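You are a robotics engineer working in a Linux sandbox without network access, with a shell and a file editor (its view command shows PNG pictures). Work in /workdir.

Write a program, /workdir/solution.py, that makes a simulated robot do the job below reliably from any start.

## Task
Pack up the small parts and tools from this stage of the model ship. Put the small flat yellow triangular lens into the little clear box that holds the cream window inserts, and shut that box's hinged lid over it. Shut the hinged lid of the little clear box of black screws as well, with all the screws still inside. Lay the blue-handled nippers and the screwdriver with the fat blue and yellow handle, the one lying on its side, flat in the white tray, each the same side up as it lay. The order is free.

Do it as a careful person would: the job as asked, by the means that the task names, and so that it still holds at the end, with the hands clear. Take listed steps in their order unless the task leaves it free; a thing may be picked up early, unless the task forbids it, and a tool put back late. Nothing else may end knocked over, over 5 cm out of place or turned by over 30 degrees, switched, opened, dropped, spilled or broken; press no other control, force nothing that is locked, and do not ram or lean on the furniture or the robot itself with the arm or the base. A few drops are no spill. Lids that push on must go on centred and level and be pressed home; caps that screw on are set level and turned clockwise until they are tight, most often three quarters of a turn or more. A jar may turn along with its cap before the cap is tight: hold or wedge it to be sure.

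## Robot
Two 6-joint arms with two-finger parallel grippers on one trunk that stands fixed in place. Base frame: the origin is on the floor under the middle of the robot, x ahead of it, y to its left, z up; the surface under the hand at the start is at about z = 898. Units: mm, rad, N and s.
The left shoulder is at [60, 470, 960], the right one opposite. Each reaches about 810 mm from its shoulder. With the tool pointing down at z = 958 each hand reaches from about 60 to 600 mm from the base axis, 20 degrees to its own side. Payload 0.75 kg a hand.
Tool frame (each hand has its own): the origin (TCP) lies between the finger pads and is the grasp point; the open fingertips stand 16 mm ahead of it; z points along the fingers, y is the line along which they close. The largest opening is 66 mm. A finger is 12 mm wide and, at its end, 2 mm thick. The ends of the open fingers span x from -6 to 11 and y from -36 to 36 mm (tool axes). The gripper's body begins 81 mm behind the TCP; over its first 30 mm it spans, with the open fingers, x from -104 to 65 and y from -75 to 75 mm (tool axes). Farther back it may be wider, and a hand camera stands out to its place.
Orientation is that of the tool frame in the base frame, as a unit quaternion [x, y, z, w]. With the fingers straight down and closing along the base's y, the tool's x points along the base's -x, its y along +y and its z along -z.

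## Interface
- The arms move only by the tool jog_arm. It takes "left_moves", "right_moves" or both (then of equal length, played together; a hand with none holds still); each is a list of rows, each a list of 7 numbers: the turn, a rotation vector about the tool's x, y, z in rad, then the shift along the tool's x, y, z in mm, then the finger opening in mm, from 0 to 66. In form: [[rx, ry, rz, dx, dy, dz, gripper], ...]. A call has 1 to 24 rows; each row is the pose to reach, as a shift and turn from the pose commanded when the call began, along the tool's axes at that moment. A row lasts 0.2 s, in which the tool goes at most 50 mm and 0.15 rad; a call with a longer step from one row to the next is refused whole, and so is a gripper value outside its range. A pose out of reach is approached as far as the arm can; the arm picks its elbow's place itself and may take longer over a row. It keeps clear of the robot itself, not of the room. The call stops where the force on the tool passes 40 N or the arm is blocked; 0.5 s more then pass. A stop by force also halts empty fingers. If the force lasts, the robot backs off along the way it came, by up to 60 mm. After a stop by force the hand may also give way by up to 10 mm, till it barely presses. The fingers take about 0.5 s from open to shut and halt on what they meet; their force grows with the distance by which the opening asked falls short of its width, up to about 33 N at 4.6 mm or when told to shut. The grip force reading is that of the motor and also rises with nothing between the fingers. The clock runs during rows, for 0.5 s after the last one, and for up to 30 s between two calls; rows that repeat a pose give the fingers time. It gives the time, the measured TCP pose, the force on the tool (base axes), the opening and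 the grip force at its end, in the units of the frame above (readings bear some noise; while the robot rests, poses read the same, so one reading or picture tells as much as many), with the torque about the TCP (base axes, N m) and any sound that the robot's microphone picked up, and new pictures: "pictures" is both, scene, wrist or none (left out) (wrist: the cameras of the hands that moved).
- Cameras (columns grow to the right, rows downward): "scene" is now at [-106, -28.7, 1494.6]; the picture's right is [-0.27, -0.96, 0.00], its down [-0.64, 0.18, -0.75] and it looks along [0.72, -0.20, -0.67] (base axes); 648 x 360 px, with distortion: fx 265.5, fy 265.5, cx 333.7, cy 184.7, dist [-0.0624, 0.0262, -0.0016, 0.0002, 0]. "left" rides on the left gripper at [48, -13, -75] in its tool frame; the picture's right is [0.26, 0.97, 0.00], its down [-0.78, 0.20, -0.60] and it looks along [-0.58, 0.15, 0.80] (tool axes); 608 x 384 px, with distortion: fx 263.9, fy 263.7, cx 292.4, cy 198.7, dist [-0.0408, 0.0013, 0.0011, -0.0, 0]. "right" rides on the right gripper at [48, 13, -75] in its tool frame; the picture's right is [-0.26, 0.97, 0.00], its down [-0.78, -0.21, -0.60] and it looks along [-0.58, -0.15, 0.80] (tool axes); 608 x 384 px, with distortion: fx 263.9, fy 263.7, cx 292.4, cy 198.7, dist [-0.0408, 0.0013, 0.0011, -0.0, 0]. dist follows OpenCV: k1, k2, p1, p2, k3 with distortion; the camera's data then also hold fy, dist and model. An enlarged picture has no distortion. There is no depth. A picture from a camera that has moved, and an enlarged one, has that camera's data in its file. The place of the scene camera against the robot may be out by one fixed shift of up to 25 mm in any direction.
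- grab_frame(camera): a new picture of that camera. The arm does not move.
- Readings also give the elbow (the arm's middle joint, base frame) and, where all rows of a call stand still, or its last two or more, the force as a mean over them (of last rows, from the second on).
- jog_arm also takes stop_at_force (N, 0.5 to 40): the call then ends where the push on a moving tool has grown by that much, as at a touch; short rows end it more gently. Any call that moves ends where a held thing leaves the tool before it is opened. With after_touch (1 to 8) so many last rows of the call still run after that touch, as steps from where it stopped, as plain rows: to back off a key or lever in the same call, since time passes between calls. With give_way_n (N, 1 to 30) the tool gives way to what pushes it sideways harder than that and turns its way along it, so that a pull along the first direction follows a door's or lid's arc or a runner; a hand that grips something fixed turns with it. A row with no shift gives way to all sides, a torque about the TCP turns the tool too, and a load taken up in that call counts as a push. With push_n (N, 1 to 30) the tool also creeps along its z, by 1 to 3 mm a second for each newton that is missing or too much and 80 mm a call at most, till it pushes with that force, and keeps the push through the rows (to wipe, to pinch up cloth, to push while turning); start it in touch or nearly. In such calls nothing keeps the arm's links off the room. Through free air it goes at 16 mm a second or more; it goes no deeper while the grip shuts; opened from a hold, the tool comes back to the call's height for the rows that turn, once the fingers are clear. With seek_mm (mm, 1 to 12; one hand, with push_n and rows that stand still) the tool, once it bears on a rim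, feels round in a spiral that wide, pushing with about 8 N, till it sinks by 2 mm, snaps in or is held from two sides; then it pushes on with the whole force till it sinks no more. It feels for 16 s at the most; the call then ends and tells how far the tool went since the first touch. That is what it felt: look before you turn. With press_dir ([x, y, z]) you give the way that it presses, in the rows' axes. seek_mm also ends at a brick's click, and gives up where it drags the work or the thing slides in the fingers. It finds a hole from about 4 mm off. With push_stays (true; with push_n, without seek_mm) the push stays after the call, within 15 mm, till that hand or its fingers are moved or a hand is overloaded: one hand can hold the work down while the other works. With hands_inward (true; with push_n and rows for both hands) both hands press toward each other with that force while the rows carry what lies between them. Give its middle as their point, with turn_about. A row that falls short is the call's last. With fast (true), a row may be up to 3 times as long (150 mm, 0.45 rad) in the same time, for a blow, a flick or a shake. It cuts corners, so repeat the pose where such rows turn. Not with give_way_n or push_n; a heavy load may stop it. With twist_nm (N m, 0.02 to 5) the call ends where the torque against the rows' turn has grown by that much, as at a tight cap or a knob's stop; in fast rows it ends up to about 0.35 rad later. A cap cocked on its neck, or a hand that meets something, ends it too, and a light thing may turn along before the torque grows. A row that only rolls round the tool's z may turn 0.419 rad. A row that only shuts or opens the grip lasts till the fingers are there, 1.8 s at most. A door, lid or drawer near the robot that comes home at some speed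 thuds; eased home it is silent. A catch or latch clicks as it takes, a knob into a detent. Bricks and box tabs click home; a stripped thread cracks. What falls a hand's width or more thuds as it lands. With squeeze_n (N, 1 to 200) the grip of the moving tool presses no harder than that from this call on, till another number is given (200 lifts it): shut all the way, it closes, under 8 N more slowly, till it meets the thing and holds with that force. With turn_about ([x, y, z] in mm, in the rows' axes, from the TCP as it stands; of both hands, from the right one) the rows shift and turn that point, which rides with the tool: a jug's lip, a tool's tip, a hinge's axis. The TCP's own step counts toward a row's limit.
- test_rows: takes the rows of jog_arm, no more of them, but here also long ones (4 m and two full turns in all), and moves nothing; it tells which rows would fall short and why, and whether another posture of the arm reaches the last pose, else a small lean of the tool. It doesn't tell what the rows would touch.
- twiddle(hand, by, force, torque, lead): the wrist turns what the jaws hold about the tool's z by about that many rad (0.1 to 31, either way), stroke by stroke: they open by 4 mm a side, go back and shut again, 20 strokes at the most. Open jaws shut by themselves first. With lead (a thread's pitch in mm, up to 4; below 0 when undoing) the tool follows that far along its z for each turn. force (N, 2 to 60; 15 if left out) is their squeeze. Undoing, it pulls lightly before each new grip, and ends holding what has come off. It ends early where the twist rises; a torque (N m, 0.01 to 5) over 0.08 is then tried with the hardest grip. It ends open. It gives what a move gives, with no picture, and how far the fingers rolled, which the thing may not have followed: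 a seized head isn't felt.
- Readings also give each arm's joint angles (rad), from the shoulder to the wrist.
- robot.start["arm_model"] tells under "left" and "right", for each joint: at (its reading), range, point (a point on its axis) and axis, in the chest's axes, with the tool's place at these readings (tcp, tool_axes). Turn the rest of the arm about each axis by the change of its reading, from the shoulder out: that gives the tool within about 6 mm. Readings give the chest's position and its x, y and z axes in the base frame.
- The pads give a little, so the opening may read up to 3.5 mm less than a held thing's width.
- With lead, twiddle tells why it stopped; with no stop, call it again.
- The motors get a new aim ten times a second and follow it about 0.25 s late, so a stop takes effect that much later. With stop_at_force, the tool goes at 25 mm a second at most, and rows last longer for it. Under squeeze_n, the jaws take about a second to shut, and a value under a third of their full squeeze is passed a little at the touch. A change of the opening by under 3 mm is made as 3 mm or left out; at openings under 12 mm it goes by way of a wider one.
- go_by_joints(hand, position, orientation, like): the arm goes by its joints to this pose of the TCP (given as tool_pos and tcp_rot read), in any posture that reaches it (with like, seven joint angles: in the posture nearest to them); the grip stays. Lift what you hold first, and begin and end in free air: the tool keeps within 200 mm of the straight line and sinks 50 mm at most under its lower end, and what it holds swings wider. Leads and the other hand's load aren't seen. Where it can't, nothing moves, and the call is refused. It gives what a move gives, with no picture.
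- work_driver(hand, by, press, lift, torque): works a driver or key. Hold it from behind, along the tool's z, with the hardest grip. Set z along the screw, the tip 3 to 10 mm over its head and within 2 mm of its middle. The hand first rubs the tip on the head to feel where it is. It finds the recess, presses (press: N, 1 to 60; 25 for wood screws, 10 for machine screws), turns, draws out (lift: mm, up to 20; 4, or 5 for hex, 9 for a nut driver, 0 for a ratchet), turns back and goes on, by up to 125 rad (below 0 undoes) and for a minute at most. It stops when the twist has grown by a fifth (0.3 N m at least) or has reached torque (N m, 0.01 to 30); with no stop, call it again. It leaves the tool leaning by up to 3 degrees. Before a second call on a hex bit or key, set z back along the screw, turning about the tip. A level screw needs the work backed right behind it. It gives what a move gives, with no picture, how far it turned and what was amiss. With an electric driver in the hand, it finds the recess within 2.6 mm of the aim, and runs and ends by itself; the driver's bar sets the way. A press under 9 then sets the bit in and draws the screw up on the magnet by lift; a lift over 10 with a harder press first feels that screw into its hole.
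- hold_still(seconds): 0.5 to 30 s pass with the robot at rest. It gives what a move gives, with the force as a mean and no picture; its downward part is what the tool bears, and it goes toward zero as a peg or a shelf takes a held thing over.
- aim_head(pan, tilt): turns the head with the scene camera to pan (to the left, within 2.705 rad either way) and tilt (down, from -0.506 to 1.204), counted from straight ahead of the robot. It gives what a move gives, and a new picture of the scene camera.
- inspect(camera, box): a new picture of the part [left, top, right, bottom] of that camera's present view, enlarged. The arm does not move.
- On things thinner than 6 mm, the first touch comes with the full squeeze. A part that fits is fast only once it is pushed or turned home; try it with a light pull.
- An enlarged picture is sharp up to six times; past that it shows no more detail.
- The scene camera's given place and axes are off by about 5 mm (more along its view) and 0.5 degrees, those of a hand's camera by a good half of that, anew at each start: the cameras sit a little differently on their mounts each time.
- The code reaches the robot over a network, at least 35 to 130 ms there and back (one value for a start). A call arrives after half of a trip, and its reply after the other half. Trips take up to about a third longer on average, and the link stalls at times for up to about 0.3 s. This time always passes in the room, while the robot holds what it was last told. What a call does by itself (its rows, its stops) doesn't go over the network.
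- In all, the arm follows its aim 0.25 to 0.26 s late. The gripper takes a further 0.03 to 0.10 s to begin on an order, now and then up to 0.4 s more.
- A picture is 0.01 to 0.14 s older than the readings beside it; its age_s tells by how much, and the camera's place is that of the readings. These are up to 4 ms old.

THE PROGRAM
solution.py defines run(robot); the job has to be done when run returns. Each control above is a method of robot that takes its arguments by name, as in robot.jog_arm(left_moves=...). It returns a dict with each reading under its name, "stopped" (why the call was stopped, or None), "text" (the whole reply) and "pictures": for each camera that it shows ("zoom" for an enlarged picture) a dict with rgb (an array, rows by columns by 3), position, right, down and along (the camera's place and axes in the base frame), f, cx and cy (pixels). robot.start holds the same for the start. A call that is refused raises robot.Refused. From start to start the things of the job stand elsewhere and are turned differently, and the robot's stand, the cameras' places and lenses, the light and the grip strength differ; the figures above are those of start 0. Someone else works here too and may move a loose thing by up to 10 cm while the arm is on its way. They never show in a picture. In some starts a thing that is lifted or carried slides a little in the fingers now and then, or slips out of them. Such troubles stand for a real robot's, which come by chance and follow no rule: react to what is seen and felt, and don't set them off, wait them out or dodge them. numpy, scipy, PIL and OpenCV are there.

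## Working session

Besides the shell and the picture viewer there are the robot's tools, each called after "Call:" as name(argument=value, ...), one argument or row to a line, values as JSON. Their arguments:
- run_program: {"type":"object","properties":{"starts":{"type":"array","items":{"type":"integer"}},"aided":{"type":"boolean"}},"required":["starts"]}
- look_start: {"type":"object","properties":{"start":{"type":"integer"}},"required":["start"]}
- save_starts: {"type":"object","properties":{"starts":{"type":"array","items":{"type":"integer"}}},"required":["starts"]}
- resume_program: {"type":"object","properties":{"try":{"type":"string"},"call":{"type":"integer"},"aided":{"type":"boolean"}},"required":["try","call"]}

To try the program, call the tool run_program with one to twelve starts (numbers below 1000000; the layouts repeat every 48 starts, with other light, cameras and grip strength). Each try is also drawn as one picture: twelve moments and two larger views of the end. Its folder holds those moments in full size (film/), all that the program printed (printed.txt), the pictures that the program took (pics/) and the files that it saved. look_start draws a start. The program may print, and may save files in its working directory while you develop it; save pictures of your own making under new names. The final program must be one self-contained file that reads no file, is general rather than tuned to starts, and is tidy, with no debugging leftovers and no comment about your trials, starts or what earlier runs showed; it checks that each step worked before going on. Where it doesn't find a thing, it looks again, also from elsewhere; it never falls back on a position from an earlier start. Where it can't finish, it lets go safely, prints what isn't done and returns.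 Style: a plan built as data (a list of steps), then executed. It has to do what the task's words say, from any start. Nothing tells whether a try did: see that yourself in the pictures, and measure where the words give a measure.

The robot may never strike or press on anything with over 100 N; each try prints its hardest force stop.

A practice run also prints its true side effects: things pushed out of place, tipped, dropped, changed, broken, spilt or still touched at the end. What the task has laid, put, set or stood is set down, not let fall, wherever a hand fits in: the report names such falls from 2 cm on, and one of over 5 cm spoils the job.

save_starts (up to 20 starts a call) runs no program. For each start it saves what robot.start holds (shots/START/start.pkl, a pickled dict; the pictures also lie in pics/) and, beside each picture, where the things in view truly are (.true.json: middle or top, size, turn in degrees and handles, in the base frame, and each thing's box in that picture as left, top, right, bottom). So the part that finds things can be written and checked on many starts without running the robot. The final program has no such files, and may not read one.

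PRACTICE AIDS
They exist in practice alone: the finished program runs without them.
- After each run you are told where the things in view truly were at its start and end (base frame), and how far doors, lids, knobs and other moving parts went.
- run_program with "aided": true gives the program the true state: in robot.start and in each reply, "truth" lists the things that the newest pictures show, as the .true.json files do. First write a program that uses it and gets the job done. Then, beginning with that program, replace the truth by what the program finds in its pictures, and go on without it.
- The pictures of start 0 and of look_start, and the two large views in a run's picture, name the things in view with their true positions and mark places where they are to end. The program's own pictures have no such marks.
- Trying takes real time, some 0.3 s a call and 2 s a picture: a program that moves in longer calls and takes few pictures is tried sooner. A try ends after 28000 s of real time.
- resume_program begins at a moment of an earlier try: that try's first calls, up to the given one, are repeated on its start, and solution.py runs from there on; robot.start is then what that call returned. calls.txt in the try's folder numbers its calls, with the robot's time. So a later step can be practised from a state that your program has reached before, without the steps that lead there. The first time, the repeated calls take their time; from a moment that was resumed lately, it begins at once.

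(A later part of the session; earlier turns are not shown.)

```bash
cd /workdir && cat src/d_cal.py src/e_shapes.py src/f_see.py
```

```text
# ---------------------------------------------------------------- calibration

def parked(arm):
    return Pose([210, 430 * arm.side, 1110], tool_axes(np.pi / 2))


TILES = [(x, y) for x, ys in ((555, (270, 0, -270)), (400, (330, 110, -110, -330)), (260, (230, 0, -230))) for y in ys]


def sight_bench(arm, bench):
    """Takes the hand over the bench in several postures and locates its camera in each."""
    s, sightings = arm.side, []
    for x, y, z, closing, lean, roll in ((370, 240, 1060, 0, 0, 0), (340, 310, 1025, 1.1, 0, 0),
                                         (400, 190, 1025, -1.3, 0, 0.15), (390, 60, 1030, -0.7, 0.45, 0),
                                         (330, 20, 1020, 0.3, 0, -0.2), (440, 110, 1020, -0.2, 0.1, 0),
                                         (300, 150, 1020, -2.2, 0.1, 0), (380, 270, 1020, 0, 0.3, 0.2)):
        arm.go([Pose([x, y * s, z], tool_axes(np.pi / 2 + s * closing, lean, roll * s))], speed=200)
        view = arm.view()
        found = bench.locate(view, (10, 0.04) if sightings else (20, 0.1))
        if found:
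            arm.learn(found[0], found[3] + np.diag([1.0] * 3 + [0.002] * 3) ** 2 / 9)
            sightings.append((arm.q, found[1], found[2]))
    if len(sightings) < 3:
        raise Trouble(f"the {arm.name} hand's camera doesn't recognise the bench")
    return sightings


def calibrate(arms, sightings, scene):
    """Fits the errors of both arms and of the scene camera to all sightings; gives that camera's true pose."""
    data = []
    for number, arm in enumerate(arms):
        for q, rays, points in sightings[number]:
            pick = np.linspace(0, len(rays) - 1, 40).astype(int)
            data.append((number, q, rays[pick], (points[pick] - scene.p) @ scene.R))
    doubt = np.r_[Arm.DOUBT, Arm.DOUBT, [15.0] * 3, [0.007] * 3]

    def misfit(x):
        errors = x * doubt
        eye = scene.nudged(errors[36:])
        gaps = [hit(arms[n].camera_at(q, errors[18 * n:18 * n + 18]), rays) - hit(eye, seen)
                for n, q, rays, seen in data]
        return np.r_[np.concatenate(gaps)[:, :2].ravel() / 0.8, x / 3]
    fit = least_squares(misfit, np.r_[arms[0].errors, arms[1].errors, np.zeros(6)] / doubt,
                        loss="soft_l1", max_nfev=15)
    for number, arm in enumerate(arms):
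        own = np.s_[18 * number:18 * number + 18]
        arm.errors = fit.x[own] * Arm.DOUBT
        arm.cov = 4 * np.linalg.inv(fit.jac[:, own].T @ fit.jac[:, own]) * np.outer(Arm.DOUBT, Arm.DOUBT)
    return scene.nudged(fit.x[36:] * doubt[36:])


# ---------------------------------------------------------------- shapes of the things, in their own frames

def along(corners, step):
    """Points on the line through the corners."""
    corners = np.asarray(corners, float)
    pieces = [np.linspace(a, b, int(np.linalg.norm(b - a) / step) + 1, endpoint=False)
              for a, b in zip(corners, corners[1:])]
    return np.vstack(pieces + [corners[-1:]])


def loop(half_x, half_y, radius, z):
    """A closed, level rectangle with round corners."""
    points = [(sx * (half_x - radius) + radius * np.cos(a), sy * (half_y - radius) + radius * np.sin(a), z)
              for k, (sx, sy) in enumerate(((1, 1), (-1, 1), (-1, -1), (1, -1)))
              for a in (k + np.linspace(0, 1, 4)) * np.pi / 2]
    return np.array(points + points[:1])


def plate(half_x, half_y, z, step=4.0):
    xs, ys = (np.linspace(-half, half, int(2 * half / step) + 2) for half in (half_x, half_y))
    return np.array([(x, y, z) for x in xs for y in ys])


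def rod(stations, height, side=1.0):
    """Rings about a level line; a station is (x, y, radius)."""
    stations, angles = np.asarray(stations, float), np.linspace(0, 2 * np.pi, 16, endpoint=False)
    rings = []
    for (x, y, radius), (dx, dy) in zip(stations, np.gradient(stations[:, :2], axis=0)):
        across = np.array([-dy, dx, 0]) / np.hypot(dx, dy)
        rings.append([x, y, height] + radius * (np.outer(np.cos(angles), across) + np.outer(np.sin(angles), UP)))
    return np.vstack(rings) * [1, side, 1]


class Shape:
    """parts: (layer, points) that pictures show, each a convex body or, for "rim", a thin light line.
    skin: points all over its surface. level: the height at which it is sought from above."""

    def __init__(self, parts, skin, level, period=2 * np.pi):
        self.parts, self.skin, self.level, self.period = parts, np.vstack(skin), level, period


LENS_CORNERS = np.array([[-9.9, -5.7, 0], [12.3, -5.7, 0], [-2.4, 11.3, 0]])
DRIVER_HANDLE = [(-62.5, 0, 8.5), (-57, 0, 11), (-50, 0, 12.2), (-23, 0, 12.2), (-8.5, 0, 10)]
DRIVER_COLLAR = [(-8.5, 0, 10), (0, 0, 10), (13, 0, 5.5)]
NIPPER_HANDLE = [(x, y, 3.5) for x, y in ((17.7, 8.8), (40, 21), (60, 32.4), (70, 36.6), (80, 39.3), (108.3, 44.2))]
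NIPPER_HEAD = [(-23, 3, 2), (-14, 4, 4), (0, 2, 4.5), (16, 8, 3.5)]
TRAY_FLOOR, INSERTS, BOX_RIM, SHUT_LID = 3.5, 7.0, 15.0, 21.5       # heights over the bench


def lens_shape(face=1):
    body = np.vstack([LENS_CORNERS, LENS_CORNERS + 2 * UP]) * [face, 1, 1]
    return Shape([("yellow", body)], [along(body[[0, 1, 2, 0, 3, 4, 5, 3]], 2)], 1.0)


def driver_shape():
    shaft = [(13, 0, 1.4), (62.5, 0, 1.4)]
    return Shape([("blue", rod(DRIVER_HANDLE, 12.2)), ("yellow", rod(DRIVER_COLLAR, 12.2))],
                 [rod(along(part, 3), 12.2) for part in (DRIVER_HANDLE, DRIVER_COLLAR, shaft)], 12.0)


def nippers_shape():
    """The origin is under the rivet, x runs between the handles."""
    rods = [rod(NIPPER_HANDLE, 4.3, side) for side in (1, -1)]
    return Shape([("blue", points[16 * k:16 * k + 32]) for points in rods for k in range(len(NIPPER_HANDLE) - 1)],
                 [rod(along(part, 3), 4.3, side) for part in (NIPPER_HANDLE, NIPPER_HEAD) for side in (1, -1)], 4.5)


def tray_shape():
    body = np.vstack([loop(79.5, 59.5, 10, 20), loop(79, 59, 10, 4), loop(77, 57, 8, 1)])
    walls = [along(loop(half, half - 20, 9, z), 3) for half, z in
             ((80, 20), (77.5, 20), (77.5, 16), (77.5, 12), (77, 8), (80, 14), (80, 8), (79, 3))]
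    return Shape([("light", body)], walls, 12.0, np.pi)


class Case:
    """A clear box, its hinge on its +y side; a lid's frame has the hinge as its x axis and the free edge at -y."""

    LID = 5.5                                       # how thick a lid is

    def __init__(self, half, height, bead):
        self.half, self.height, self.bead = half, height, bead      # bead: where in a lid its light line runs
        self.reach = 2 * half + 2                   # from the hinge to the free edge
        self.rim = loop(half, half, 4.5, height - 0.5)
        self.lid_rim = loop(half, half, 4.5, bead) - [0, half + 1.5, 0]
        self.free_edge = np.vstack([plate(half, 1.5, z) for z in (-1.5, self.LID + 1.5)]) - [0, self.reach, 0]

    def lid(self, angle):
        return Pose([0, self.half + 1.5, self.height], turn([-angle, 0, 0]))

    def lid_shape(self, angle):
        free_sides = self.lid(angle)(self.lid_rim[7:])
        return Shape([("rim", free_sides)], [free_sides], self.height)

    def shape(self, angle=None):
        outer = self.half + 0.5
        skin = [along(loop(outer, outer, 4.5, z), 3) for z in np.linspace(1, self.height, 5)]
        if angle is None:
            return Shape([("rim", self.rim)], skin, self.height, np.pi / 2)
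        skin += [self.lid(angle)(plate(outer, outer, z) - [0, self.half + 1.5, 0]) for z in (0, self.LID)]
        return Shape([("rim", self.rim), ("rim", self.lid(angle)(self.lid_rim))], skin, self.height)


FINGER = ((16, -1, 8.7, 1.7), (-22, -24, 13, 19), (-31, -29, 22, 24), (-44, -36, 25, 29), (-75, -30, 22, 29))
TIP = np.array([3.8, 0.0, 16.0])            # midway between the fingertips, in the tool's frame


def finger_sections(opening, side):
    """FINGER lists, along the tool's z, the least and greatest x of a finger and its thickness."""
    return np.array([[(x, side * (opening / 2 + y), z) for x, y in ((low, 0), (high, 0), (high, thick), (low, thick))]
                     for z, low, high, thick in FINGER])


@functools.lru_cache(None)
def hand_skin(opening):
    """Points on the fingers, the gripper's body and the camera, in the tool's frame."""
    skin = [plate(85, 76, -81, 12) + [-20, 0, 0], plate(10, 22, -72, 5) + [54, 0, 0]]
    for side in (1, -1):
        corners = finger_sections(opening, side).reshape(len(FINGER), 12)
        for ring in along(corners, 6).reshape(-1, 4, 3):
            skin.append(along(ring[[0, 1, 2, 3, 0]], 3 if ring[0, 2] > -10 else 6))
    return np.vstack(skin)


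# ---------------------------------------------------------------- finding things in pictures

LEVELS = {"yellow": 0.5, "blue": 0.25, "light": 0.62}       # from where on a pixel counts as such
EDGES = {"yellow": (0.12, 0.38), "blue": (0.14, 0.19), "light": (0.1, 0.17), "rim": (0.07, 0.3)}    # least step, value
ON_BENCH = np.array([10, 10, 0, 0, 0, 0.2])                 # how far a fit may shift and turn a thing
PROPPED = np.array([10, 10, 2, 0.2, 0.2, 0.2])


def from_above(views, layer, grid, height):
    """A top view of one layer, from 0 to 1, put together from all the views."""
    total, count = np.zeros(grid.shape, np.float32), np.zeros(grid.shape, np.float32)
    points = grid.points(height)
    for view in views:
        if layer == "rim":
            light = view.layers["light"]
            size = int(np.clip(2 * view.f[0] / (view.pose.p[2] - BENCH), 2, 12))
            ridges = cv2.morphologyEx(light, cv2.MORPH_TOPHAT, np.ones((2 * size + 1,) * 2, np.uint8))
            image = blur(np.clip((ridges - 0.08) / 0.2, 0, 1), size / 3)
        else:
            image = blur((view.layers[layer] > LEVELS[layer]).astype(np.float32), 1.0)
        seen = view.sees(points)
        total += view.sample(image, points) * seen
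        count += seen
    return total / np.maximum(count, 1)


def stencil(shape, layer, yaw, step, half):
    """What the shape adds to a top view: positive on it, negative around it."""
    on, near = np.zeros((2, 2 * half + 1, 2 * half + 1), np.uint8)
    for kind, points in shape.parts:
        cells = np.round(16 * ((points @ about("z", yaw).T)[:, 1::-1] / step + half)).astype(np.int32)
        if kind == "rim":
            cv2.polylines(on, [cells], True, 255, 1, cv2.LINE_AA, 4)
        else:
            cv2.fillConvexPoly(on if kind == layer else near, cv2.convexHull(cells), 255, cv2.LINE_8, 4)
    beside = grow(on, int(11 / step)) & ~grow(on | near, int(3 / step))
    return (on / on.sum() - beside / beside.sum()).astype(np.float32)


def candidates(shape, views, low, high, count):
    """The poses within a rectangle of the bench at which the shape fits best, seen from above."""
    size = max(np.linalg.norm(points[:, :2], axis=1).max() for _, points in shape.parts)
    step = 1.0 if size < 20 else 1.5 if size < 50 else 2.5
    half = int((size + 12) / step)
    grid = Grid(np.subtract(low, half * step), np.add(high, (half + 2) * step), step)
    tops = {layer: from_above(views, layer, grid, shape.level) for layer in {layer for layer, _ in shape.parts}}
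    yaws = np.linspace(0, shape.period, int(shape.period * min(size, 60) / 1.5 / step), endpoint=False)
    best, best_yaw = -np.inf, 0.0
    for yaw in yaws:
        score = sum(cv2.matchTemplate(top, stencil(shape, layer, yaw, step, half), cv2.TM_CCORR)
                    for layer, top in tops.items()) / len(tops)
        best, best_yaw = np.maximum(best, score), np.where(score > best, yaw, best_yaw)
    peaks = np.argwhere((best == ndimage.maximum_filter(best, 7)) & (best > 0.08))
    peaks = sorted(map(tuple, peaks), key=lambda cell: -best[cell])[:count]
    return [lying(*grid.xy(np.add(cell, half)), best_yaw[cell]) for cell in peaks]


def outline(shape, pose, view):
    """For each layer, the points of the shape that make its outline in the view, and their normals there."""
    found = {}
    hulls = [(layer, points if layer == "rim" else points[cv2.convexHull(
        view.project(pose(points)).astype(np.float32), returnPoints=False)[:, 0]]) for layer, points in shape.parts]
    for layer, corners in hulls:
        line = along(corners if layer == "rim" else np.vstack([corners, corners[:1]]), 2.0)
        points, ends = (line[1:] + line[:-1]) / 2, view.project(pose(line))
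        normals = np.diff(ends, axis=0)[:, ::-1] * [1, -1]
        normals /= np.linalg.norm(normals, axis=1, keepdims=True) + 1e-9
        lengths = np.linalg.norm(np.diff(line, axis=0), axis=1)
        keep = np.diff(np.floor(np.r_[0, np.cumsum(lengths)] / 1.5)) > 0
        for other_layer, other in hulls:
            if "rim" not in (layer, other_layer) and other is not corners:
                hull = view.project(pose(other)).astype(np.float32)
                beyond = view.project(pose(points)) + 1.5 * normals
                keep &= [cv2.pointPolygonTest(hull, tuple(pixel), False) < 0 for pixel in beyond]
        found.setdefault(layer, []).append(np.c_[points, normals][keep])
    return {layer: np.vstack(rows) for layer, rows in found.items()}


def edges(shape, pose, view, search):
    """Seeks the outline across itself, so many mm to either side. Gives the points in sight, their normals,
    the pixels at which they were found (nan if not) and the pixels per mm."""
    rows = []
    for layer, marks in outline(shape, pose, view).items():
        marks = marks[view.sees(pose(marks[:, :3]))] if len(marks) else marks
        if not len(marks):
            continue
        world, normals = pose(marks[:, :3]), marks[:, 3:]
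        scale = view.f[0] / ((world - view.pose.p) @ view.pose.R[:, 2])[:, None]
        offsets = np.linspace(-search, search, 41) * scale
        pixels = view.project(world)

        least_step, least_inside = EDGES[layer]
        image = view.layers["light" if layer == "rim" else layer]

        def profile(shift):
            uv = (pixels[:, None] + (offsets + shift)[..., None] * normals[:, None]).astype(np.float32)
            return cv2.remap(image, uv[..., 0], uv[..., 1], cv2.INTER_LINEAR, borderMode=cv2.BORDER_REPLICATE)
        if layer == "rim":
            gap = np.maximum(1.6 * scale, 2.2)
            response = (profile(0) - np.maximum(profile(-gap), profile(gap))) * (profile(0) > least_inside)
        else:
            gap = np.maximum(0.6 * scale, 1.3)
            response = (profile(-gap) - profile(gap)) * (profile(-2 * gap) > least_inside)
        top = (response * np.exp(-0.7 * np.linspace(-1, 1, 41) ** 2)).argmax(1)
        each = np.arange(len(top))
        places = pixels + offsets[each, top][:, None] * normals
        places[(response[each, top] < least_step) | (top % 40 == 0)] = np.nan
        rows.append(np.c_[marks, places, scale])
    rows = np.vstack(rows) if rows else np.zeros((0, 8))
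    return rows[:, :3], rows[:, 3:5], rows[:, 5:7], rows[:, 7]


def misses(pose, view, seen):
    """How far (mm) each point of the outline lies from the edge that was found for it."""
    points, normals, places, scale = seen
    return ((view.project(pose(points)) - places) * normals).sum(1) / scale


def support(shape, pose, views):
    """The share of the outline in sight that the views bear out, less if little of it is in sight."""
    gaps = np.concatenate([misses(pose, view, edges(shape, pose, view, 2.5)) for view in views] + [[]])
    return np.sum(np.exp(-np.nan_to_num(gaps, nan=9.0) ** 2 / 2.0)) / max(len(gaps), 22)


def share(views, layer, points, broad=3):
    """The share of the points in sight that lie in patches of that layer, so many mm broad at least."""
    hits = []
    for view in views:
        size = int(broad * view.f[0] / np.linalg.norm(points[0] - view.pose.p)) | 1
        patches = cv2.morphologyEx((view.layers[layer] > LEVELS[layer]).astype(np.float32), cv2.MORPH_OPEN,
                                   np.ones((size, size), np.uint8))
        hits.extend(view.sample(patches, points)[view.sees(points)])
    return np.mean(hits) if hits else 0.0


def fit(shape, pose, views, freedom=ON_BENCH, searches=(6.0, 3.5, 2.0, 1.5), pivot=Pose()):
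    """Moves the pose till the outline lies on the edges, by about the freedom along and about the axes
    of the pivot, a frame in the shape."""
    free = np.flatnonzero(freedom)
    x = np.zeros(len(free))

    def moved(x):
        return pose @ pivot @ Pose().nudged(np.eye(6)[:, free] @ (x * freedom[free])) @ pivot.inv()
    for search in searches:
        seen = [edges(shape, moved(x), view, search) for view in views]

        def gaps(x):
            return np.nan_to_num(np.concatenate([misses(moved(x), *pair) for pair in zip(views, seen)]))
        for _ in range(3):
            now = gaps(x)
            slopes = np.array([(gaps(x + d) - now) / 1e-3 for d in 1e-3 * np.eye(len(x))]).T
            weights = 1 / (1 + (now / (0.35 * search)) ** 2) ** 2
            x = x - np.linalg.solve(slopes.T * weights @ slopes + np.eye(len(x)), slopes.T * weights @ now + x)
    return moved(x)
```

```bash
cd /workdir && cat src/g_things.py src/h_cell.py
```

```text
# ---------------------------------------------------------------- the things of the job

# The fingertips go so deep under the point; a grasp with a cost is for when the usual one can't be had.
Grasp = collections.namedtuple("Grasp", "point closing width depth cost", defaults=[0.0])


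class Thing:
    SURE = 0.55                             # the least support at which it counts as found
    SQUEEZE, LEAN_COST = 200, 1.0
    RESTS_ON = ()                           # the heights, other than the bench's, at which it may lie

    def __init__(self, name, shape):
        self.name, self.shape, self.pose, self.area = name, shape, None, AREA
        self.grippable = True               # it lies so that fingers can take it

    def readings(self, guess, views):
        """Ways to lay the thing on the views near the guess: (support, the thing's attributes)."""
        pose = fit(self.shape, guess, views)
        return [(support(self.shape, pose, views), {"pose": pose})]

    def glances(self, guess, views):
        """The same for views from a hand, which show only a part of a thing that is known."""
        return self.readings(guess, views)

    def find(self, views, floor, near=None, glance=False):
        """Seeks it so near its last place, or everywhere; floor tells how high the ground is at a point."""
        area = self.area if near is None else (self.pose.p[:2] - near, self.pose.p[:2] + near)
        guesses = [self.laid(guess, floor) for guess in candidates(self.shape, views, *area, 8 if near is None else 3)]
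        readings = []
        for guess in guesses if near is None else [self.pose] + guesses:
            showing = [view for view in views if view.sees(guess(self.shape.skin)).mean() > 0.1]
            readings += (self.glances if glance else self.readings)(guess, showing) if showing else []
        self.score, state = max(readings, key=lambda reading: reading[0], default=(0.0, None))
        if self.score > self.SURE:
            vars(self).update(state)
        return self.score > self.SURE

    def laid(self, pose, floor):
        """The pose, level and on whatever is under its middle."""
        height = floor(pose(self.shape.skin.mean(0)))
        return lying(*pose.p[:2], pose.yaw).shifted(UP * height * (height in self.RESTS_ON))

    def rolls(self):
        """By how much the hand may roll about the thing to take it, and at what cost."""
        return [(0.0, 0.0)]

    @property
    def skin(self):
        return self.pose(self.shape.skin)

    @property
    def level(self):
        return self.pose.R[2, 2] > 0.99


class Tray(Thing):
    def glances(self, guess, views):
        """A hand over it sees little but its long sides, so this only checks that it has stayed."""
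        pose = fit(self.shape, self.pose, views, np.array([0.2, 3, 0, 0, 0, 0.02]), (3.5, 2.0))
        return [(support(self.shape, pose, views), {"pose": pose})]


class Lens(Thing):
    SQUEEZE, LEAN_COST, RESTS_ON = 15, 2.0, (TRAY_FLOOR, INSERTS, BOX_RIM, SHUT_LID)

    def readings(self, guess, views):
        """Its sides are so alike that each way round is tried, and either face up.
        A lone yellow patch that fits none of them is the lens on its edge, or leaning."""
        alone = 1 - 3 * share(views, "blue", guess(loop(18, 18, 12, 1)))
        patch = share(views, "yellow", guess(plate(12, 12, 1, 1)), broad=1)
        readings = [(0.6 * alone * (0.05 < patch < 0.5), {"pose": guess, "grippable": False})]
        for face, third in itertools.product((1, -1), range(3)):
            shape = lens_shape(face)
            pose = fit(shape, guess @ Pose(R=about("z", third * 2 * np.pi / 3)), views)
            readings.append((support(shape, pose, views) * alone, {"pose": pose, "shape": shape, "grippable": True}))
        return readings

    def grasps(self):
        """One finger on a corner, the other square across from it on a side."""
        corners = self.shape.parts[0][1][:3]
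        for k in range(3):
            corner, a, b = np.roll(corners, k, axis=0)
            across = a + (b - a) * ((corner - a) @ (b - a)) / ((b - a) @ (b - a)) - corner
            yield Grasp(corner + across / 2 + UP, np.arctan2(across[1], across[0]), np.linalg.norm(across), 1.0)


class Tool(Thing):
    RESTS_ON = (TRAY_FLOOR,)

    def readings(self, guess, views):
        """If it doesn't fit lying level, it may be propped on something. One camera hardly tells how far
        away it is, so it is slid along the line of sight till it stands on the ground."""
        readings = super().readings(guess, views)
        shape, middle = self.shape, Pose(self.shape.skin.mean(0))
        sight = views[0].pose.p - guess(middle.p)
        for height in (0, 9, 18) if 0.15 < readings[0][0] < 0.8 else ():
            pose = fit(shape, guess.shifted(sight * height / sight[2]), views, PROPPED, (10, 7, 5, 3.5, 2), middle)
            lowest = pose(shape.skin)[:, 2].min() - BENCH - TRAY_FLOOR / 2
            pose = fit(shape, pose.shifted(sight * max(-lowest, 0) / sight[2]), views, PROPPED, (2.5, 1.5), middle)
            readings.append((support(shape, pose, views) - 0.12 - 0.004 * max(lowest, 0), {"pose": pose}))
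        return readings


class Nippers(Tool):
    def grasps(self):
        """By one handle: gripped across both, they are a wedge and shoot out of the fingers."""
        for side, (x, y, cost) in itertools.product((1, -1), [(38, 20, 0)] + [(54, 29, 10)] * (not self.level)):
            yield Grasp(np.array([x, y * side, 4.3]), np.pi / 2 + 0.51 * side, 7.0, 4.3, cost)

    def rolls(self):
        return [(0.0, 0.0), (25.0, 0.17), (25.0, -0.17)]


class Driver(Tool):
    AXIS = Pose(12.2 * UP)
    rolled = 0.0                            # how far it has turned about its axis since the start
    label = None                            # where round the handle its white label was at the start

    def find(self, views, floor, near=None, glance=False):
        first, found = self.pose is None, super().find(views, floor, near, glance)
        if found and (first or self.label is not None):
            showing = [view for view in views if view.sees(self.skin).mean() > 0.3] or views
            angle, seen = self.label_angle(showing, self.rolled + (self.label or 0.0))
            if not first:
                self.rolled = wrap(angle - self.label)
            elif seen:
                self.label = angle
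        return found

    def label_angle(self, views, last):
        """The angle at which the label fits best, or else is hidden, and whether it is in sight there."""
        angles, pale = np.radians(np.arange(-180, 180, 3)), 0.0
        normals = np.c_[0 * angles, -np.sin(angles), np.cos(angles)]
        stations = np.outer([-49, -19, -35, -34, -26.5, -25.5], [1, 0, 0])      # two beside the label, the rest on it
        rings = (self.pose @ self.AXIS)(12.2 * normals + stations[:, None])
        for view in views:
            sight = view.pose.p - rings[2]
            facing = (sight * (normals @ self.pose.R.T)).sum(1) > 0.4 * np.linalg.norm(sight, axis=1)
            blue = view.sample(view.layers["blue"], rings) > LEVELS["blue"]
            pale = pale + (0.6 - blue[2:].mean(0)) * blue[:2].all(0) * facing * view.sees(rings).all(0) / len(views)
        fits = ndimage.uniform_filter1d(pale, 25, mode="wrap")
        fits = np.where(fits > 0.1, fits, np.minimum(fits, 0))
        best = np.argmax(fits - 0.005 * np.abs(wrap(angles - last)))
        return angles[best], fits[best] > 0.1

    def grasps(self):
        for x, width, depth, cost in ((-28, 24.4, 9, 0), (-28, 24.4, 4, 80), (-6, 20, 4, 100), (-46, 24.4, 4, 120)):
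            yield Grasp(np.array([x, 0, 12.2]), np.pi / 2, width, depth, cost)

    def rolls(self):
        """Taken with the hand rolled one way and set down with it rolled the other way, it turns by twice that."""
        half = np.clip(self.rolled / 2, -0.45, 0.45)
        return [(0.0, 0.0)] if self.right_side_up else [(0.0, half), (30.0, half / 2), (70.0, 0.0)]

    @property
    def right_side_up(self):
        return abs(self.rolled) < 0.3


class Box(Thing):
    def __init__(self, name, case, mark):
        super().__init__(name, case.shape())
        self.case, self.mark, self.angle, self.clicked = case, mark, None, False

    def ways(self, pose):
        """The four ways round that its square rim allows, the nearest to the last one first."""
        ways = [pose @ Pose(R=about("z", k * np.pi / 2)) for k in range(4)]
        return sorted(ways, key=lambda way: abs((self.pose or pose).to(way)[5]))

    def as_shut(self, pose, views):
        """The rims of box and lid then run side by side, so the fit starts from several places."""
        shut = self.case.shape(0.0)
        fits = [fit(shut, self.ways(pose)[0].shifted([x, y, 0]), views, searches=(2.5, 1.5))
                for x, y in itertools.product((-2.5, 0, 2.5), repeat=2)]
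        return max(((support(shut, each, views), each) for each in fits), key=lambda pair: pair[0])

    def readings(self, guess, views):
        pose = fit(self.shape, guess, views)
        rim = support(self.shape, pose, views)
        if rim < 0.4:
            return []
        lids = [(support(self.case.lid_shape(angle), way, views), angle, way)
                for way in self.ways(pose) for angle in np.radians(np.arange(15, 180, 3))]
        lid, angle, way = max(lids, key=lambda each: each[0])
        shut, shut_pose = self.as_shut(pose, views)
        found = [(shut - 0.05, 0.0, shut_pose)] + ([] if self.clicked else [(min(rim, lid + 0.15), angle, way)])
        return [(score * min(1.0, 0.3 + self.mark(self.case, way, angle, views)), {"pose": way, "angle": angle})
                for score, angle, way in found]

    def glances(self, guess, views):
        """The free edge of an open lid may cross the rim in the picture, so that part is left out."""
        if self.angle > 1:
            views = [view.posed(view.pose) for view in views]
            for view in views:
                view.hide([(self.pose @ self.case.lid(self.angle))(self.case.free_edge)])
        pose = self.ways(fit(self.shape, guess, views))[0]
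        score, pose = self.as_shut(pose, views) if self.angle == 0 else (support(self.shape, pose, views), pose)
        return [(score - min(0.01 * np.linalg.norm(pose.p - self.pose.p), 0.15), {"pose": pose})]

    @property
    def skin(self):
        return self.pose(self.case.shape(self.angle).skin)


def has_inserts(case, pose, angle, views):
    light = share(views, "light", pose(plate(21, 21, 6, 2)))
    return light / 0.1 if light < 0.6 else 0.0


def has_label(case, pose, angle, views):
    return share(views, "light", (pose @ case.lid(angle))(plate(17, 9, 4, 2) - [0, case.half + 2, 0])) / 0.3


# ---------------------------------------------------------------- the robot at its bench

OVER = 85.0                                 # fingertips so high pass over everything
LEANS = np.radians(np.arange(-30, 41, 5))
CLOSINGS = np.arange(24) * np.pi / 12


def hover(pose, height=OVER):
    """The pose, drawn back along the fingers till their tips are so high."""
    return pose.shifted(pose.R[:, 2] * (BENCH + height - pose(TIP)[2]) / pose.R[2, 2])


def tips_at(point, axes):
    return Pose(point - axes @ TIP, axes)


def room(pose, opening, obstacles):
    """The least gap (mm, up to 15) between the hand and the obstacles, or the bench for all but the fingers."""
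    skin = hand_skin(round(opening))
    points = pose(skin)
    over_bench = points[skin[:, 2] < -20, 2].min() - BENCH - 3
    return min(obstacles.query(points, distance_upper_bound=15)[0].min(), over_bench, 15)


def crowding(gap):
    """What it costs to pass so near."""
    return np.inf if gap < 2.2 else 0.5 * max(10 - gap, 0) ** 2


def best_few(options, count):
    return sorted((option for option in options if option[0] < np.inf), key=lambda option: option[0])[:count]


def cheapest(options, further):
    """The best of the options (cost, choice), once the further cost of a choice, which is slow to get, is added."""
    best = (np.inf, None)
    for cost, choice in best_few(options, None):
        if cost >= best[0]:
            break
        total = cost + further(choice)
        if total < best[0]:
            best = (total, choice)
    return best


class Cell:
    """The arms, the map of the bench and what is known of the things on it."""

    def __init__(self, robot):
        self.robot = robot
        self.arms = [Arm(robot, "left"), Arm(robot, "right")]
        self.lens = Lens("yellow lens", lens_shape())
        self.window_box = Box("box of window inserts", Case(26.5, BOX_RIM, 4.7), has_inserts)
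        self.screw_box = Box("box of screws", Case(24.5, 16, 0.7), has_label)
        self.nippers = Nippers("nippers", nippers_shape())
        self.driver = Driver("screwdriver", driver_shape())
        self.tray = Tray("tray", tray_shape())
        self.things = [self.tray, self.window_box, self.screw_box, self.lens, self.nippers, self.driver]
        self.missing = list(self.things)
        self.working = None                 # the one arm that is out of its parking place
        self.load = None                    # what it holds

    def calibrate(self):
        for arm in self.arms:
            arm.jump(parked(arm))
        self.fix = Pose()
        self.whole = View(self.robot.aim_head(pan=0.0, tilt=0.85)["pictures"]["scene"])
        tiles = self.tiles()
        self.bench, sightings = BenchMap(tiles), []
        for arm in self.arms:
            arm.jump(Pose([330, 300 * arm.side, 1080], tool_axes(np.pi / 2)))
            sightings.append(sight_bench(arm, self.bench))
            arm.go([parked(arm)], speed=200)
        self.fix = calibrate(self.arms, sightings, tiles[0].pose) @ tiles[0].pose.inv()
        bare = self.fix(np.vstack([points for _, _, points in sum(sightings, [])]))
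        self.strip = np.percentile(bare[:, 0], (0.5, 97))       # between these x the bench top is there, and bare
        self.whole, *tiles = (view.posed(self.fix @ view.pose) for view in [self.whole] + tiles)
        self.bench = BenchMap(tiles)
        self.lens.area = (AREA[0], (self.strip[1] + 65, AREA[1][1]))     # the clutter behind has much yellow in it
        self.missing = [thing for thing in self.things if not thing.find(tiles, self.floor)]

    # -- looking

    def look(self, arm):
        """A picture from the hand, which also keeps the arm's model true."""
        view = arm.view()
        found = self.bench.locate(view, (3, 0.01))
        if found:
            arm.learn(found[0], found[3])
        return view.posed(arm.camera_at(arm.q))

    def zoom(self, point):
        """An enlarged picture of the scene camera about the point."""
        middle, size = self.whole.project(point), self.whole.size * self.whole.f[0] / 1250
        box = np.clip(np.r_[middle - size / 2, middle + size / 2], 0, np.tile(self.whole.size, 2))
        view = View(self.robot.inspect(camera="scene", box=[int(b) for b in box])["pictures"]["zoom"])
        return view.posed(self.fix @ view.pose)

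    def tiles(self):
        return [self.zoom(at_height(xy, 0)) for xy in TILES]

    def floor(self, point):
        """How high the ground is at this point: in the tray, in or on a box, or on the bench."""
        for holder, inside, height in ((self.tray, (77, 57), TRAY_FLOOR), (self.screw_box, (23, 23), SHUT_LID),
                                       (self.window_box, (23, 23), INSERTS), (self.window_box, (31, 31), BOX_RIM)):
            if holder.pose and np.all(np.abs(holder.pose.inv()(point)[:2]) < inside):
                return height
        return 0.0

    def survey(self):
        """With the arms out of the way, finds each thing anew: where it was, or else anywhere."""
        self.park()
        views, tiles, self.missing = [], [], []
        for thing in self.things:
            if thing.pose and not any(view.sees(thing.skin).all() for view in views):
                views.append(self.zoom(thing.skin.mean(0)))
            if not (thing.pose and thing.find(views, self.floor, near=25) and thing.score > 0.7):
                tiles = tiles or self.tiles()
                if not thing.find(tiles, self.floor):
                    self.missing.append(thing)

    def need(self, *things):
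        """Seeks what the scene camera doesn't show with the hands' cameras: where it was, then all over the bench."""
        for thing in things:
            places = [thing.pose.p[:2]] if thing.pose else []
            places += [(x, y) for y in (300, 150, 0, -150, -300) for x in (320, 470)]
            for place in places:
                if thing in self.missing and self.peer(place) and thing.find([self.look(self.working)], self.floor):
                    self.missing.remove(thing)
            if thing in self.missing:
                raise Trouble(f"can't find the {thing.name}")

    def peer(self, place):
        """Brings a hand over the place, if one reaches there."""
        options = [(arm.strain([pose]) + 20 * lean + 5 * (arm is not self.working), (arm, pose))
                   for arm, lean, closing in itertools.product(self.arms, (0, 0.3, 0.6), CLOSINGS[::2])
                   for pose in [tips_at(at_height(place, 115), tool_axes(closing, lean))]]
        for _, choice in best_few(options, 1):
            self.bring(*choice)
            return True
        return False

    def glance(self, arm, thing, near=20, view=None):
        """Brings a thing's pose up to date from the hand; it must be there, if enough of its place is in sight."""
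        view = view or self.look(arm)
        in_sight = view.sees(thing.pose(np.vstack(list(outline(thing.shape, thing.pose, view).values()))[:, :3]))
        if in_sight.sum() > 20 and in_sight.mean() > 0.3:
            if not thing.find([view], self.floor, near, glance=True) and in_sight.mean() > 0.5:
                raise Trouble(f"the {thing.name} isn't where it was")

    def obstacles(self, *but):
        skins = [thing.skin for thing in self.things if thing.pose and thing not in but]
        return cKDTree(np.vstack(skins + [np.zeros((1, 3))]))

    # -- moving

    def rise(self, arm):
        """Draws the hand back along its fingers till it is over everything."""
        if arm.tool(TIP)[2] < BENCH + OVER - 8:
            arm.follow([hover(arm.tool)], speed=80)

    def park(self):
        if self.working:
            self.rise(self.working)
            self.working.go([parked(self.working)], speed=200)
            self.working.jump(parked(self.working))
            self.working = None

    def bring(self, arm, pose):
        """Takes this hand, empty and open, to a pose over the things."""
        if self.working is not arm:
            self.park()
        self.working = arm
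        self.rise(arm)
        arm.opening = 66.0
        arm.go([pose], speed=200, within=3)
```

```bash
cd /workdir && cat src/i_lids.py src/k_plan.py; cat rep.py t30.py dev.py exp/spy2.py exp/spy3.py exp/devwrap.py exp/setup.py; cat build.sh build_drop2.sh
```

```text
# ---------------------------------------------------------------- shutting a lid

def behind_lid(box, axes, angle, inset=12.0, gap=0.0):
    """The pose at which the shut fingers are that gap from the back of the lid, so far in from its free edge."""
    case, lid = box.case, box.pose @ box.case.lid(angle)
    pose = tips_at(lid([0, inset - case.reach, 0]), axes)
    hand = (lid.inv() @ pose)(hand_skin(0))
    over = (np.abs(hand[:, 0]) < case.half + 2) & (hand[:, 1] > -case.reach - 2) & (hand[:, 1] < 0)
    return pose.shifted(lid.R[:, 2] * (case.LID + gap - hand[over, 2].min()))


def plan_push(cell, box):
    """The arm and the tool's axes for it, best with the camera over the box."""
    def poses(axes):
        start = behind_lid(box, axes, box.angle, gap=12)
        return [hover(start), start, behind_lid(box, axes, box.angle / 2), behind_lid(box, axes, 0.0, 7)]

    def further(choice):
        arm, axes = choice
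        return arm.strain(poses(axes)) + crowding(min(room(pose, 0, obstacles) for pose in poses(axes)))
    obstacles = cell.obstacles(box)
    options = [(np.degrees(abs(lean)) + 10 + 10 * axes[:, 0] @ box.pose.R[:, 1], (arm, axes))
               for arm, lean, closing in itertools.product(cell.arms, LEANS, CLOSINGS)
               for axes in [tool_axes(closing, lean)]
               if arm.strain([tips_at(box.pose([0, 0, 25]), axes)]) < np.inf]
    cost, choice = cheapest(options, further)
    if not choice:
        raise Trouble(f"no hand gets at the lid of the {box.name}")
    return choice


def shut_lid(cell, box):
    """Pushes the lid over from behind, along its arc, and presses its free edge till it clicks."""
    arm, axes = plan_push(cell, box)
    cell.bring(arm, hover(behind_lid(box, axes, 0.0, 30)))
    cell.glance(arm, box)
    arm.heard, arm.opening = "", 0.0
    if box.angle > 0:
        arm.go([hover(behind_lid(box, axes, box.angle, gap=12))], speed=100)
        arm.grip(0.0)
        arm.go([behind_lid(box, axes, box.angle, gap=12)], speed=60, within=2.5)
        cell.glance(arm, box)
        for part in np.array_split(np.linspace(box.angle, 0.15, 14), 3):
            if arm.follow([behind_lid(box, axes, angle) for angle in part], speed=30):
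                raise Trouble(f"the lid of the {box.name} didn't give way")
            box.angle = part[-1]
            if box.angle > 0.3:
                cell.glance(arm, box, near=10)
    else:
        arm.grip(0.0)
    home = behind_lid(box, axes, 0.0, 7)
    arm.go([home.shifted(9 * UP)], speed=40, within=2)
    drift = np.zeros(3)
    for depth in [*range(-3, 11, 2), *range(11, 45, 3)]:
        clicked = "click" in arm.heard
        if arm.follow([home.shifted(-depth * UP - drift)], speed=25) or (clicked and depth > 0):
            break
        astray = (arm.tool.p - home.p) * [1, 1, 0]
        if np.linalg.norm(astray) > 9:
            break
        drift += 0.5 * astray
    box.angle, box.clicked = 0.0, "click" in arm.heard
    cell.rise(arm)
    if not box.clicked:
        raise Trouble(f"the lid of the {box.name} didn't click")


def is_shut(box):
    return box.clicked and box.angle == 0


# ---------------------------------------------------------------- the plan

Step = collections.namedtuple("Step", "name things do done ready attempts", defaults=[lambda: True, 8])


def plan(cell):
    lens, nippers, driver, tray = cell.lens, cell.nippers, cell.driver, cell.tray
    screws, inserts = cell.screw_box, cell.window_box
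    return [
        Step("shut the box of screws", (screws,),
             do=lambda: shut_lid(cell, screws), done=lambda: is_shut(screws), attempts=4),
        Step("put the lens in the box of inserts", (lens, inserts),
             do=lambda: put_lens(cell), done=lambda: in_box(cell)),
        Step("shut the box of inserts", (inserts,),
             do=lambda: shut_lid(cell, inserts), done=lambda: is_shut(inserts), ready=lambda: in_box(cell), attempts=4),
        Step("lay the nippers in the tray", (nippers, tray),
             do=lambda: put_nippers(cell), done=lambda: in_tray(cell, nippers)),
        Step("keep the screwdriver the same side up", (driver,),
             do=lambda: roll_driver(cell), done=lambda: driver.right_side_up, attempts=12),
        Step("lay the screwdriver in the tray", (driver, tray, nippers),
             do=lambda: put_driver(cell), done=lambda: driver_in_tray(cell), ready=lambda: in_tray(cell, nippers)),
    ]


def attempt(cell, name, action, times=1):
    """Runs the action, up to so many times; where it goes wrong, says so and frees the hand."""
    for _ in range(times):
        try:
            action()
            return True
        except (Trouble, cell.robot.Refused) as trouble:
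            print(f"{name}: {trouble}")
            with contextlib.suppress(Trouble, cell.robot.Refused):
                let_go(cell)
    return False


def carry_out(cell, steps):
    """Does the first step that is due and looks at the bench again, till none is left."""
    attempts = collections.Counter()
    while due := [step for step in steps if not step.done() and step.ready() and attempts[step] < step.attempts]:
        step = due[0]
        attempts[step] += 1
        if attempt(cell, step.name, lambda: cell.need(*step.things)):
            if step.done():
                continue
            attempt(cell, step.name, step.do)
        attempt(cell, "look at the bench", cell.survey, times=3)


def run(robot):
    cell = Cell(robot)
    steps = plan(cell)
    if attempt(cell, "get to know the bench", cell.calibrate, times=3):
        carry_out(cell, steps)
    attempt(cell, "take the hands away", cell.park, times=3)
    for step in steps:
        if not step.done():
            print("not done:", step.name)
import sys,glob,re
for run in sorted(glob.glob(f'runs/{sys.argv[1]}_start*'),key=lambda r:int(r.split('start')[1])):
    print('####',run[5:])
    for l in open(run+'/out.txt').read().splitlines():
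        k=l.split()[0] if l.split() else ''
        if k=='strip' or l.startswith('== survey') and l.endswith('[]') or k=='plan' or k=='push' or k=='lid' and len(sys.argv)<3: continue
        if k in('glance','find'):
            m=re.search(r' (\d\.\d\d) .* d \[(.*?)\]',l)
            if m and 'TILT' not in l and float(m[1])>0.68 and max(abs(float(x)) for x in m[2].split())<5: continue
        if k=='held':
            m=re.search(r' (\d\.\d\d) .* d \[(.*?)\].*droop (\d+)',l)
            if float(m[1])>0.75 and max(abs(float(x)) for x in m[2].split())<2.5 and int(m[3])<11: continue
        if k=='touch' and max(abs(float(x)) for x in l[l.index('[')+1:-1].split())<1.6: continue
        if k=='release': l=' rel '+l.split('low')[1]
        print(l[:150].replace(' roll 0 ',' ').replace('d [0. 0.] 0.0','').replace('take ','T',k=='take'),end='\n' if k not in('take','release') else ' ; ')
    print()
# readings of one arm over a range of calls, in the model's frame
from dev import *
run,a,b=sys.argv[1],int(sys.argv[2]),int(sys.argv[3]); h=sys.argv[4] if len(sys.argv)>4 else 'left'
L=load(run)
class R: start=L[0][2]
arm=Arm(R,h); n=0
for name,k,r in L[1:]:
    if name=='view':
        if k['h']==h and k['tag'][0]=='h': arm.errors=k['errors']
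        continue
    if name in('cal','held'):
        if name=='cal': arm.errors=k['errors'][h=='right']
        continue
    n+=1
    if a<=n<=b and h+'_tool_pos' in r:
        arm.read(r); T=arm.tool; rows=k.get(h+'_moves',[])
        low=T([finger_sections(arm.width,s)[0] for s in (1,-1)])[...,2].min(1)-BENCH
        print(n,name[:4],len(rows),'tip',(T(TIP)-[0,0,BENCH]).round(1),'low',low.round(1),'w',arm.width,r[h+'_grip_force'],'F',arm.force,'q',arm.q.round(3),(r.get('stopped') or '')[:30],'PIC' if r.get('pictures') else '')
import glob,pickle,sys,time,json,os
for f in sorted(glob.glob('/workdir/src/*.py')): exec(compile(open(f).read(),f,'exec'))
from mont import mont
np.set_printoptions(precision=2,suppress=True,linewidth=190)
def load(run): return pickle.load(open(f'/workdir/runs/{run}/log.pkl','rb'))
def tool_of(r,h): return Pose(r[h+'_tool_pos'],Rotation.from_quat(r[h+'_tcp_rot']).as_matrix())
def as_view(k):
    v=View(dict(rgb=k['rgb'],position=k['p'],right=k['R'][:,0],down=k['R'][:,1],along=k['R'][:,2],f=k['f'][0],fy=k['f'][1],cx=k['c'][0],cy=k['c'][1],dist=k['dist']))
    v.clear=k.get('clear',v.clear); v.tool=Pose(k['tp'],k['tR']); v.w=k['w']; v.tag=k['tag']; v.h=k['h']; v.errors=k.get('errors'); return v
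def views(run): return [as_view(k) for n,k,r in load(run) if n=='view']
def bgr(v,gamma=1.0): return np.ascontiguousarray((255*(v.rgb[...,::-1]/255.)**gamma).astype(np.uint8))
def draw(im,v,pts,col=(0,255,0),closed=True,sc=1):
    uv=(v.project(pts)+.5)*sc-.5
    cv2.polylines(im,[np.round(uv*16).astype(np.int32)],closed,col,1,cv2.LINE_AA,4)
def dots(im,v,pts,col=(0,0,255),sc=1,r=1.5):
    for u in (v.project(pts).reshape(-1,2)+.5)*sc-.5: cv2.circle(im,tuple(np.round(u*16).astype(int)),int(r*16),col,-1,cv2.LINE_AA,4)
def tiles_of(run):
    L=load(run); c=[k for n,k,r in L if n=='cal'][0]; fix=Pose(*c['fix'])
    T=[View(r['pictures']['zoom']) for n,k,r in L if n=='inspect' and k['camera']=='scene'][:10]
    return [t.posed(fix@t.pose) for t in T]
def ortho(v,P,half,z,step=0.2,gamma=0.8,tick=10):
    xs=np.arange(-half[0],half[0],step); ys=np.arange(half[1],-half[1],-step)
    X,Y=np.meshgrid(xs,ys); im=v.sample(bgr(v,gamma),P(np.stack([X,Y,np.full_like(X,z)],-1)))
    for x in range(-int(half[0]//tick)*tick,int(half[0]),tick):
        for y in range(-int(half[1]//tick)*tick,int(half[1]),tick):
            cv2.drawMarker(im,(int(round((x+half[0])/step)),int(round((half[1]-y)/step))),(0,0,255) if x==0 or y==0 else (0,255,0),cv2.MARKER_CROSS,5)
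    return im
def best_tile(T,p): return min(T,key=lambda t:np.abs((t.project(p)-t.size/2)/t.size).max())
def _wrap():
    look,zoom,survey,cal,find,go=Cell.look,Cell.zoom,Cell.survey,Cell.calibrate,Thing.find,Arm.go
    def l(s,a):
        v=look(s,a); keep(a,v,'h%d'%s.robot.n); return v
    def z(s,p):
        v=zoom(s,p)
        if hasattr(s,'bench'): keep(s.arms[0],v,'z%d'%s.robot.n)
        return v
    def su(s):
        survey(s); dbg('== survey',s.robot.n,'missing',[t.name for t in s.missing])
        if abs(s.driver.rolled)>0.12: dbg(' ROLLED %.0f'%np.degrees(s.driver.rolled))
    def c(s):
        cal(s); keepcal(s); dbg('strip',s.strip-s.tray.pose.p[0])
    def f(s,views,floor,near=None,glance=False):
        p=s.pose; r=find(s,views,floor,near,glance)
        d=p.to(s.pose) if p else np.zeros(6)
        if glance or not r or not p or np.abs(d[:2]).max()>1.5 or s.score<0.7:
            dbg(' glance' if glance else ' find',s.name[-8:],near,'%.2f'%s.score,s.pose and (s.pose.p-[0,0,BENCH]).round(1),s.pose and round(np.degrees(s.pose.yaw)),'d',d[:2].round(1),round(np.degrees(d[5]),1),'lid %d'%np.degrees(s.angle) if getattr(s,'angle',None) is not None else '','TILT %.0f'%np.degrees(np.arccos(s.pose.R[2,2])) if s.pose and not s.level else '','' if s.grippable else 'BLOB')
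        return r
    Cell.look,Cell.zoom,Cell.survey,Cell.calibrate,Thing.find=l,z,su,c,f
_wrap()
def _wrap3():
    global take,release,plan_pick,plan_push
    ex,tk,rl,pp,sd,pu=Load.examine,take,release,plan_pick,Arm.set_down,plan_push
    def e(s,c):
        b=s.gripped; v=ex(s,c); d=b.inv()@s.seen; g=s.grasp.point
        _LOG.append(('held',dict(tag='h%d'%c.robot.n,name=s.thing.name,p=(s.arm.tool@s.seen).p,R=(s.arm.tool@s.seen).R),{}))
        dbg(' held',c.robot.n,'%.2f'%s.score,'w',s.arm.width,'d',(s.seen(g)-b(g)).round(1),np.degrees(rotvec(s.seen.R@b.R.T)).round(1),'droop %.0f'%np.degrees(np.linalg.norm(s.hold.to(s.seen)[3:])))
        return v
    def t(c,th,pk):
        dbg('take',c.robot.n,th.name,pk.arm.name,'lean %.0f'%np.degrees(pk.lean),'roll %.0f flip %.0f'%(np.degrees(pk.roll),pk.flip),pk.grasp.point.round(0)); tk(c,th,pk)
    def r(c):
        l=c.load; P=l.arm.tool@l.hold; dbg('release',c.robot.n,(P.p-[0,0,BENCH]).round(1),'low %.1f'%(P(l.thing.shape.skin)[:,2].min()-BENCH)); rl(c)
    def p(c,th,pl):
        t0=__import__('time').process_time(); x=pp(c,th,pl); dbg(' plan',th.name,'%.0f'%x[0],'%.1fs'%(__import__('time').process_time()-t0)); return x
    def s_(s,pose,*a,**k):
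        g=sd(s,pose,*a,**k); dbg(' touch',pose.to(s.tool)[:3].round(1)); return g
    def u(c,b):
        x=pu(c,b); dbg('push',c.robot.n,b.name,x[0].name,'lean %.0f'%np.degrees(np.arccos(min(1,-x[1][2,2])))); return x
    global shut_lid,shove
    sh=shove
    def shove(c,t): dbg('SHOVE',c.robot.n,t.name); sh(c,t)
    sl=shut_lid
    def shut_lid(c,b):
        n0=len(_LOG)
        try: sl(c,b)
        finally:
            J=[r for n,k,r in _LOG[n0:] if n=='jog_arm']; h=c.working.name if c.working else 'left'
            dbg(' lid',[(round(r[h+'_tool_pos'][2]),round(r[h+'_force'][2]),r.get('heard') or '') for r in J[-9:-1]])
    Load.examine,take,release,plan_pick,Arm.set_down,plan_push=e,t,r,p,s_,u
_wrap3()
def print(*a):
    dbg('!!',*a); _bi.print(*a)


# ---- development only
import pickle as _pk, builtins as _bi, traceback as _tb
_LOG=[]; _OUT=open('out.txt','w')
def dbg(*a):
    _bi.print(*a,file=_OUT); _OUT.flush()
class _Spy:
    def __init__(s,robot):
        for h in ('left','right'):
            if h not in robot.start['pictures']: robot.start['pictures'][h]=robot.grab_frame(camera=h)['pictures'][h]
        s._r=robot; s.start=robot.start; s.Refused=robot.Refused; s.n=0; _LOG.append(('start',{},dict(robot.start)))
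    def __getattr__(s,name):
        f=getattr(s._r,name)
        def g(**k):
            r=f(**k); s.n+=1; _LOG.append((name,k,r)); return r
        return g
_run=run
def run(robot):
    np.set_printoptions(precision=2,suppress=True,linewidth=190)
    try: _run(_Spy(robot))
    except Exception: dbg(_tb.format_exc()); print(_tb.format_exc()[-600:])
    finally: _pk.dump(_LOG,open('log.pkl','wb'))
def keepcal(c): _LOG.append(('cal',dict(errors=[a.errors for a in c.arms],fix=(c.fix.p,c.fix.R)),{}))
def keep(a,v,tag):
    T=a.tool
    _LOG.append(('view',dict(tag=tag,h=a.name,rgb=v.rgb,clear=v.clear,f=v.f,c=v.centre,dist=v.dist,p=v.pose.p,R=v.pose.R,tp=T.p,tR=T.R,w=a.width,errors=a.errors),{}))
cd /workdir; cat src/*.py exp/setup.py exp/spy2.py exp/spy3.py exp/devwrap.py > solution.py; python3 -c "import solution" && rm -f out.txt
cd /workdir; (cat src/*.py exp/setup.py exp/spy2.py exp/spy3.py; echo "DROPS=$1; RING=$2"; cat exp/drop2.py exp/devwrap.py) > solution.py; python3 -c "import solution" && rm -f out.txt
```

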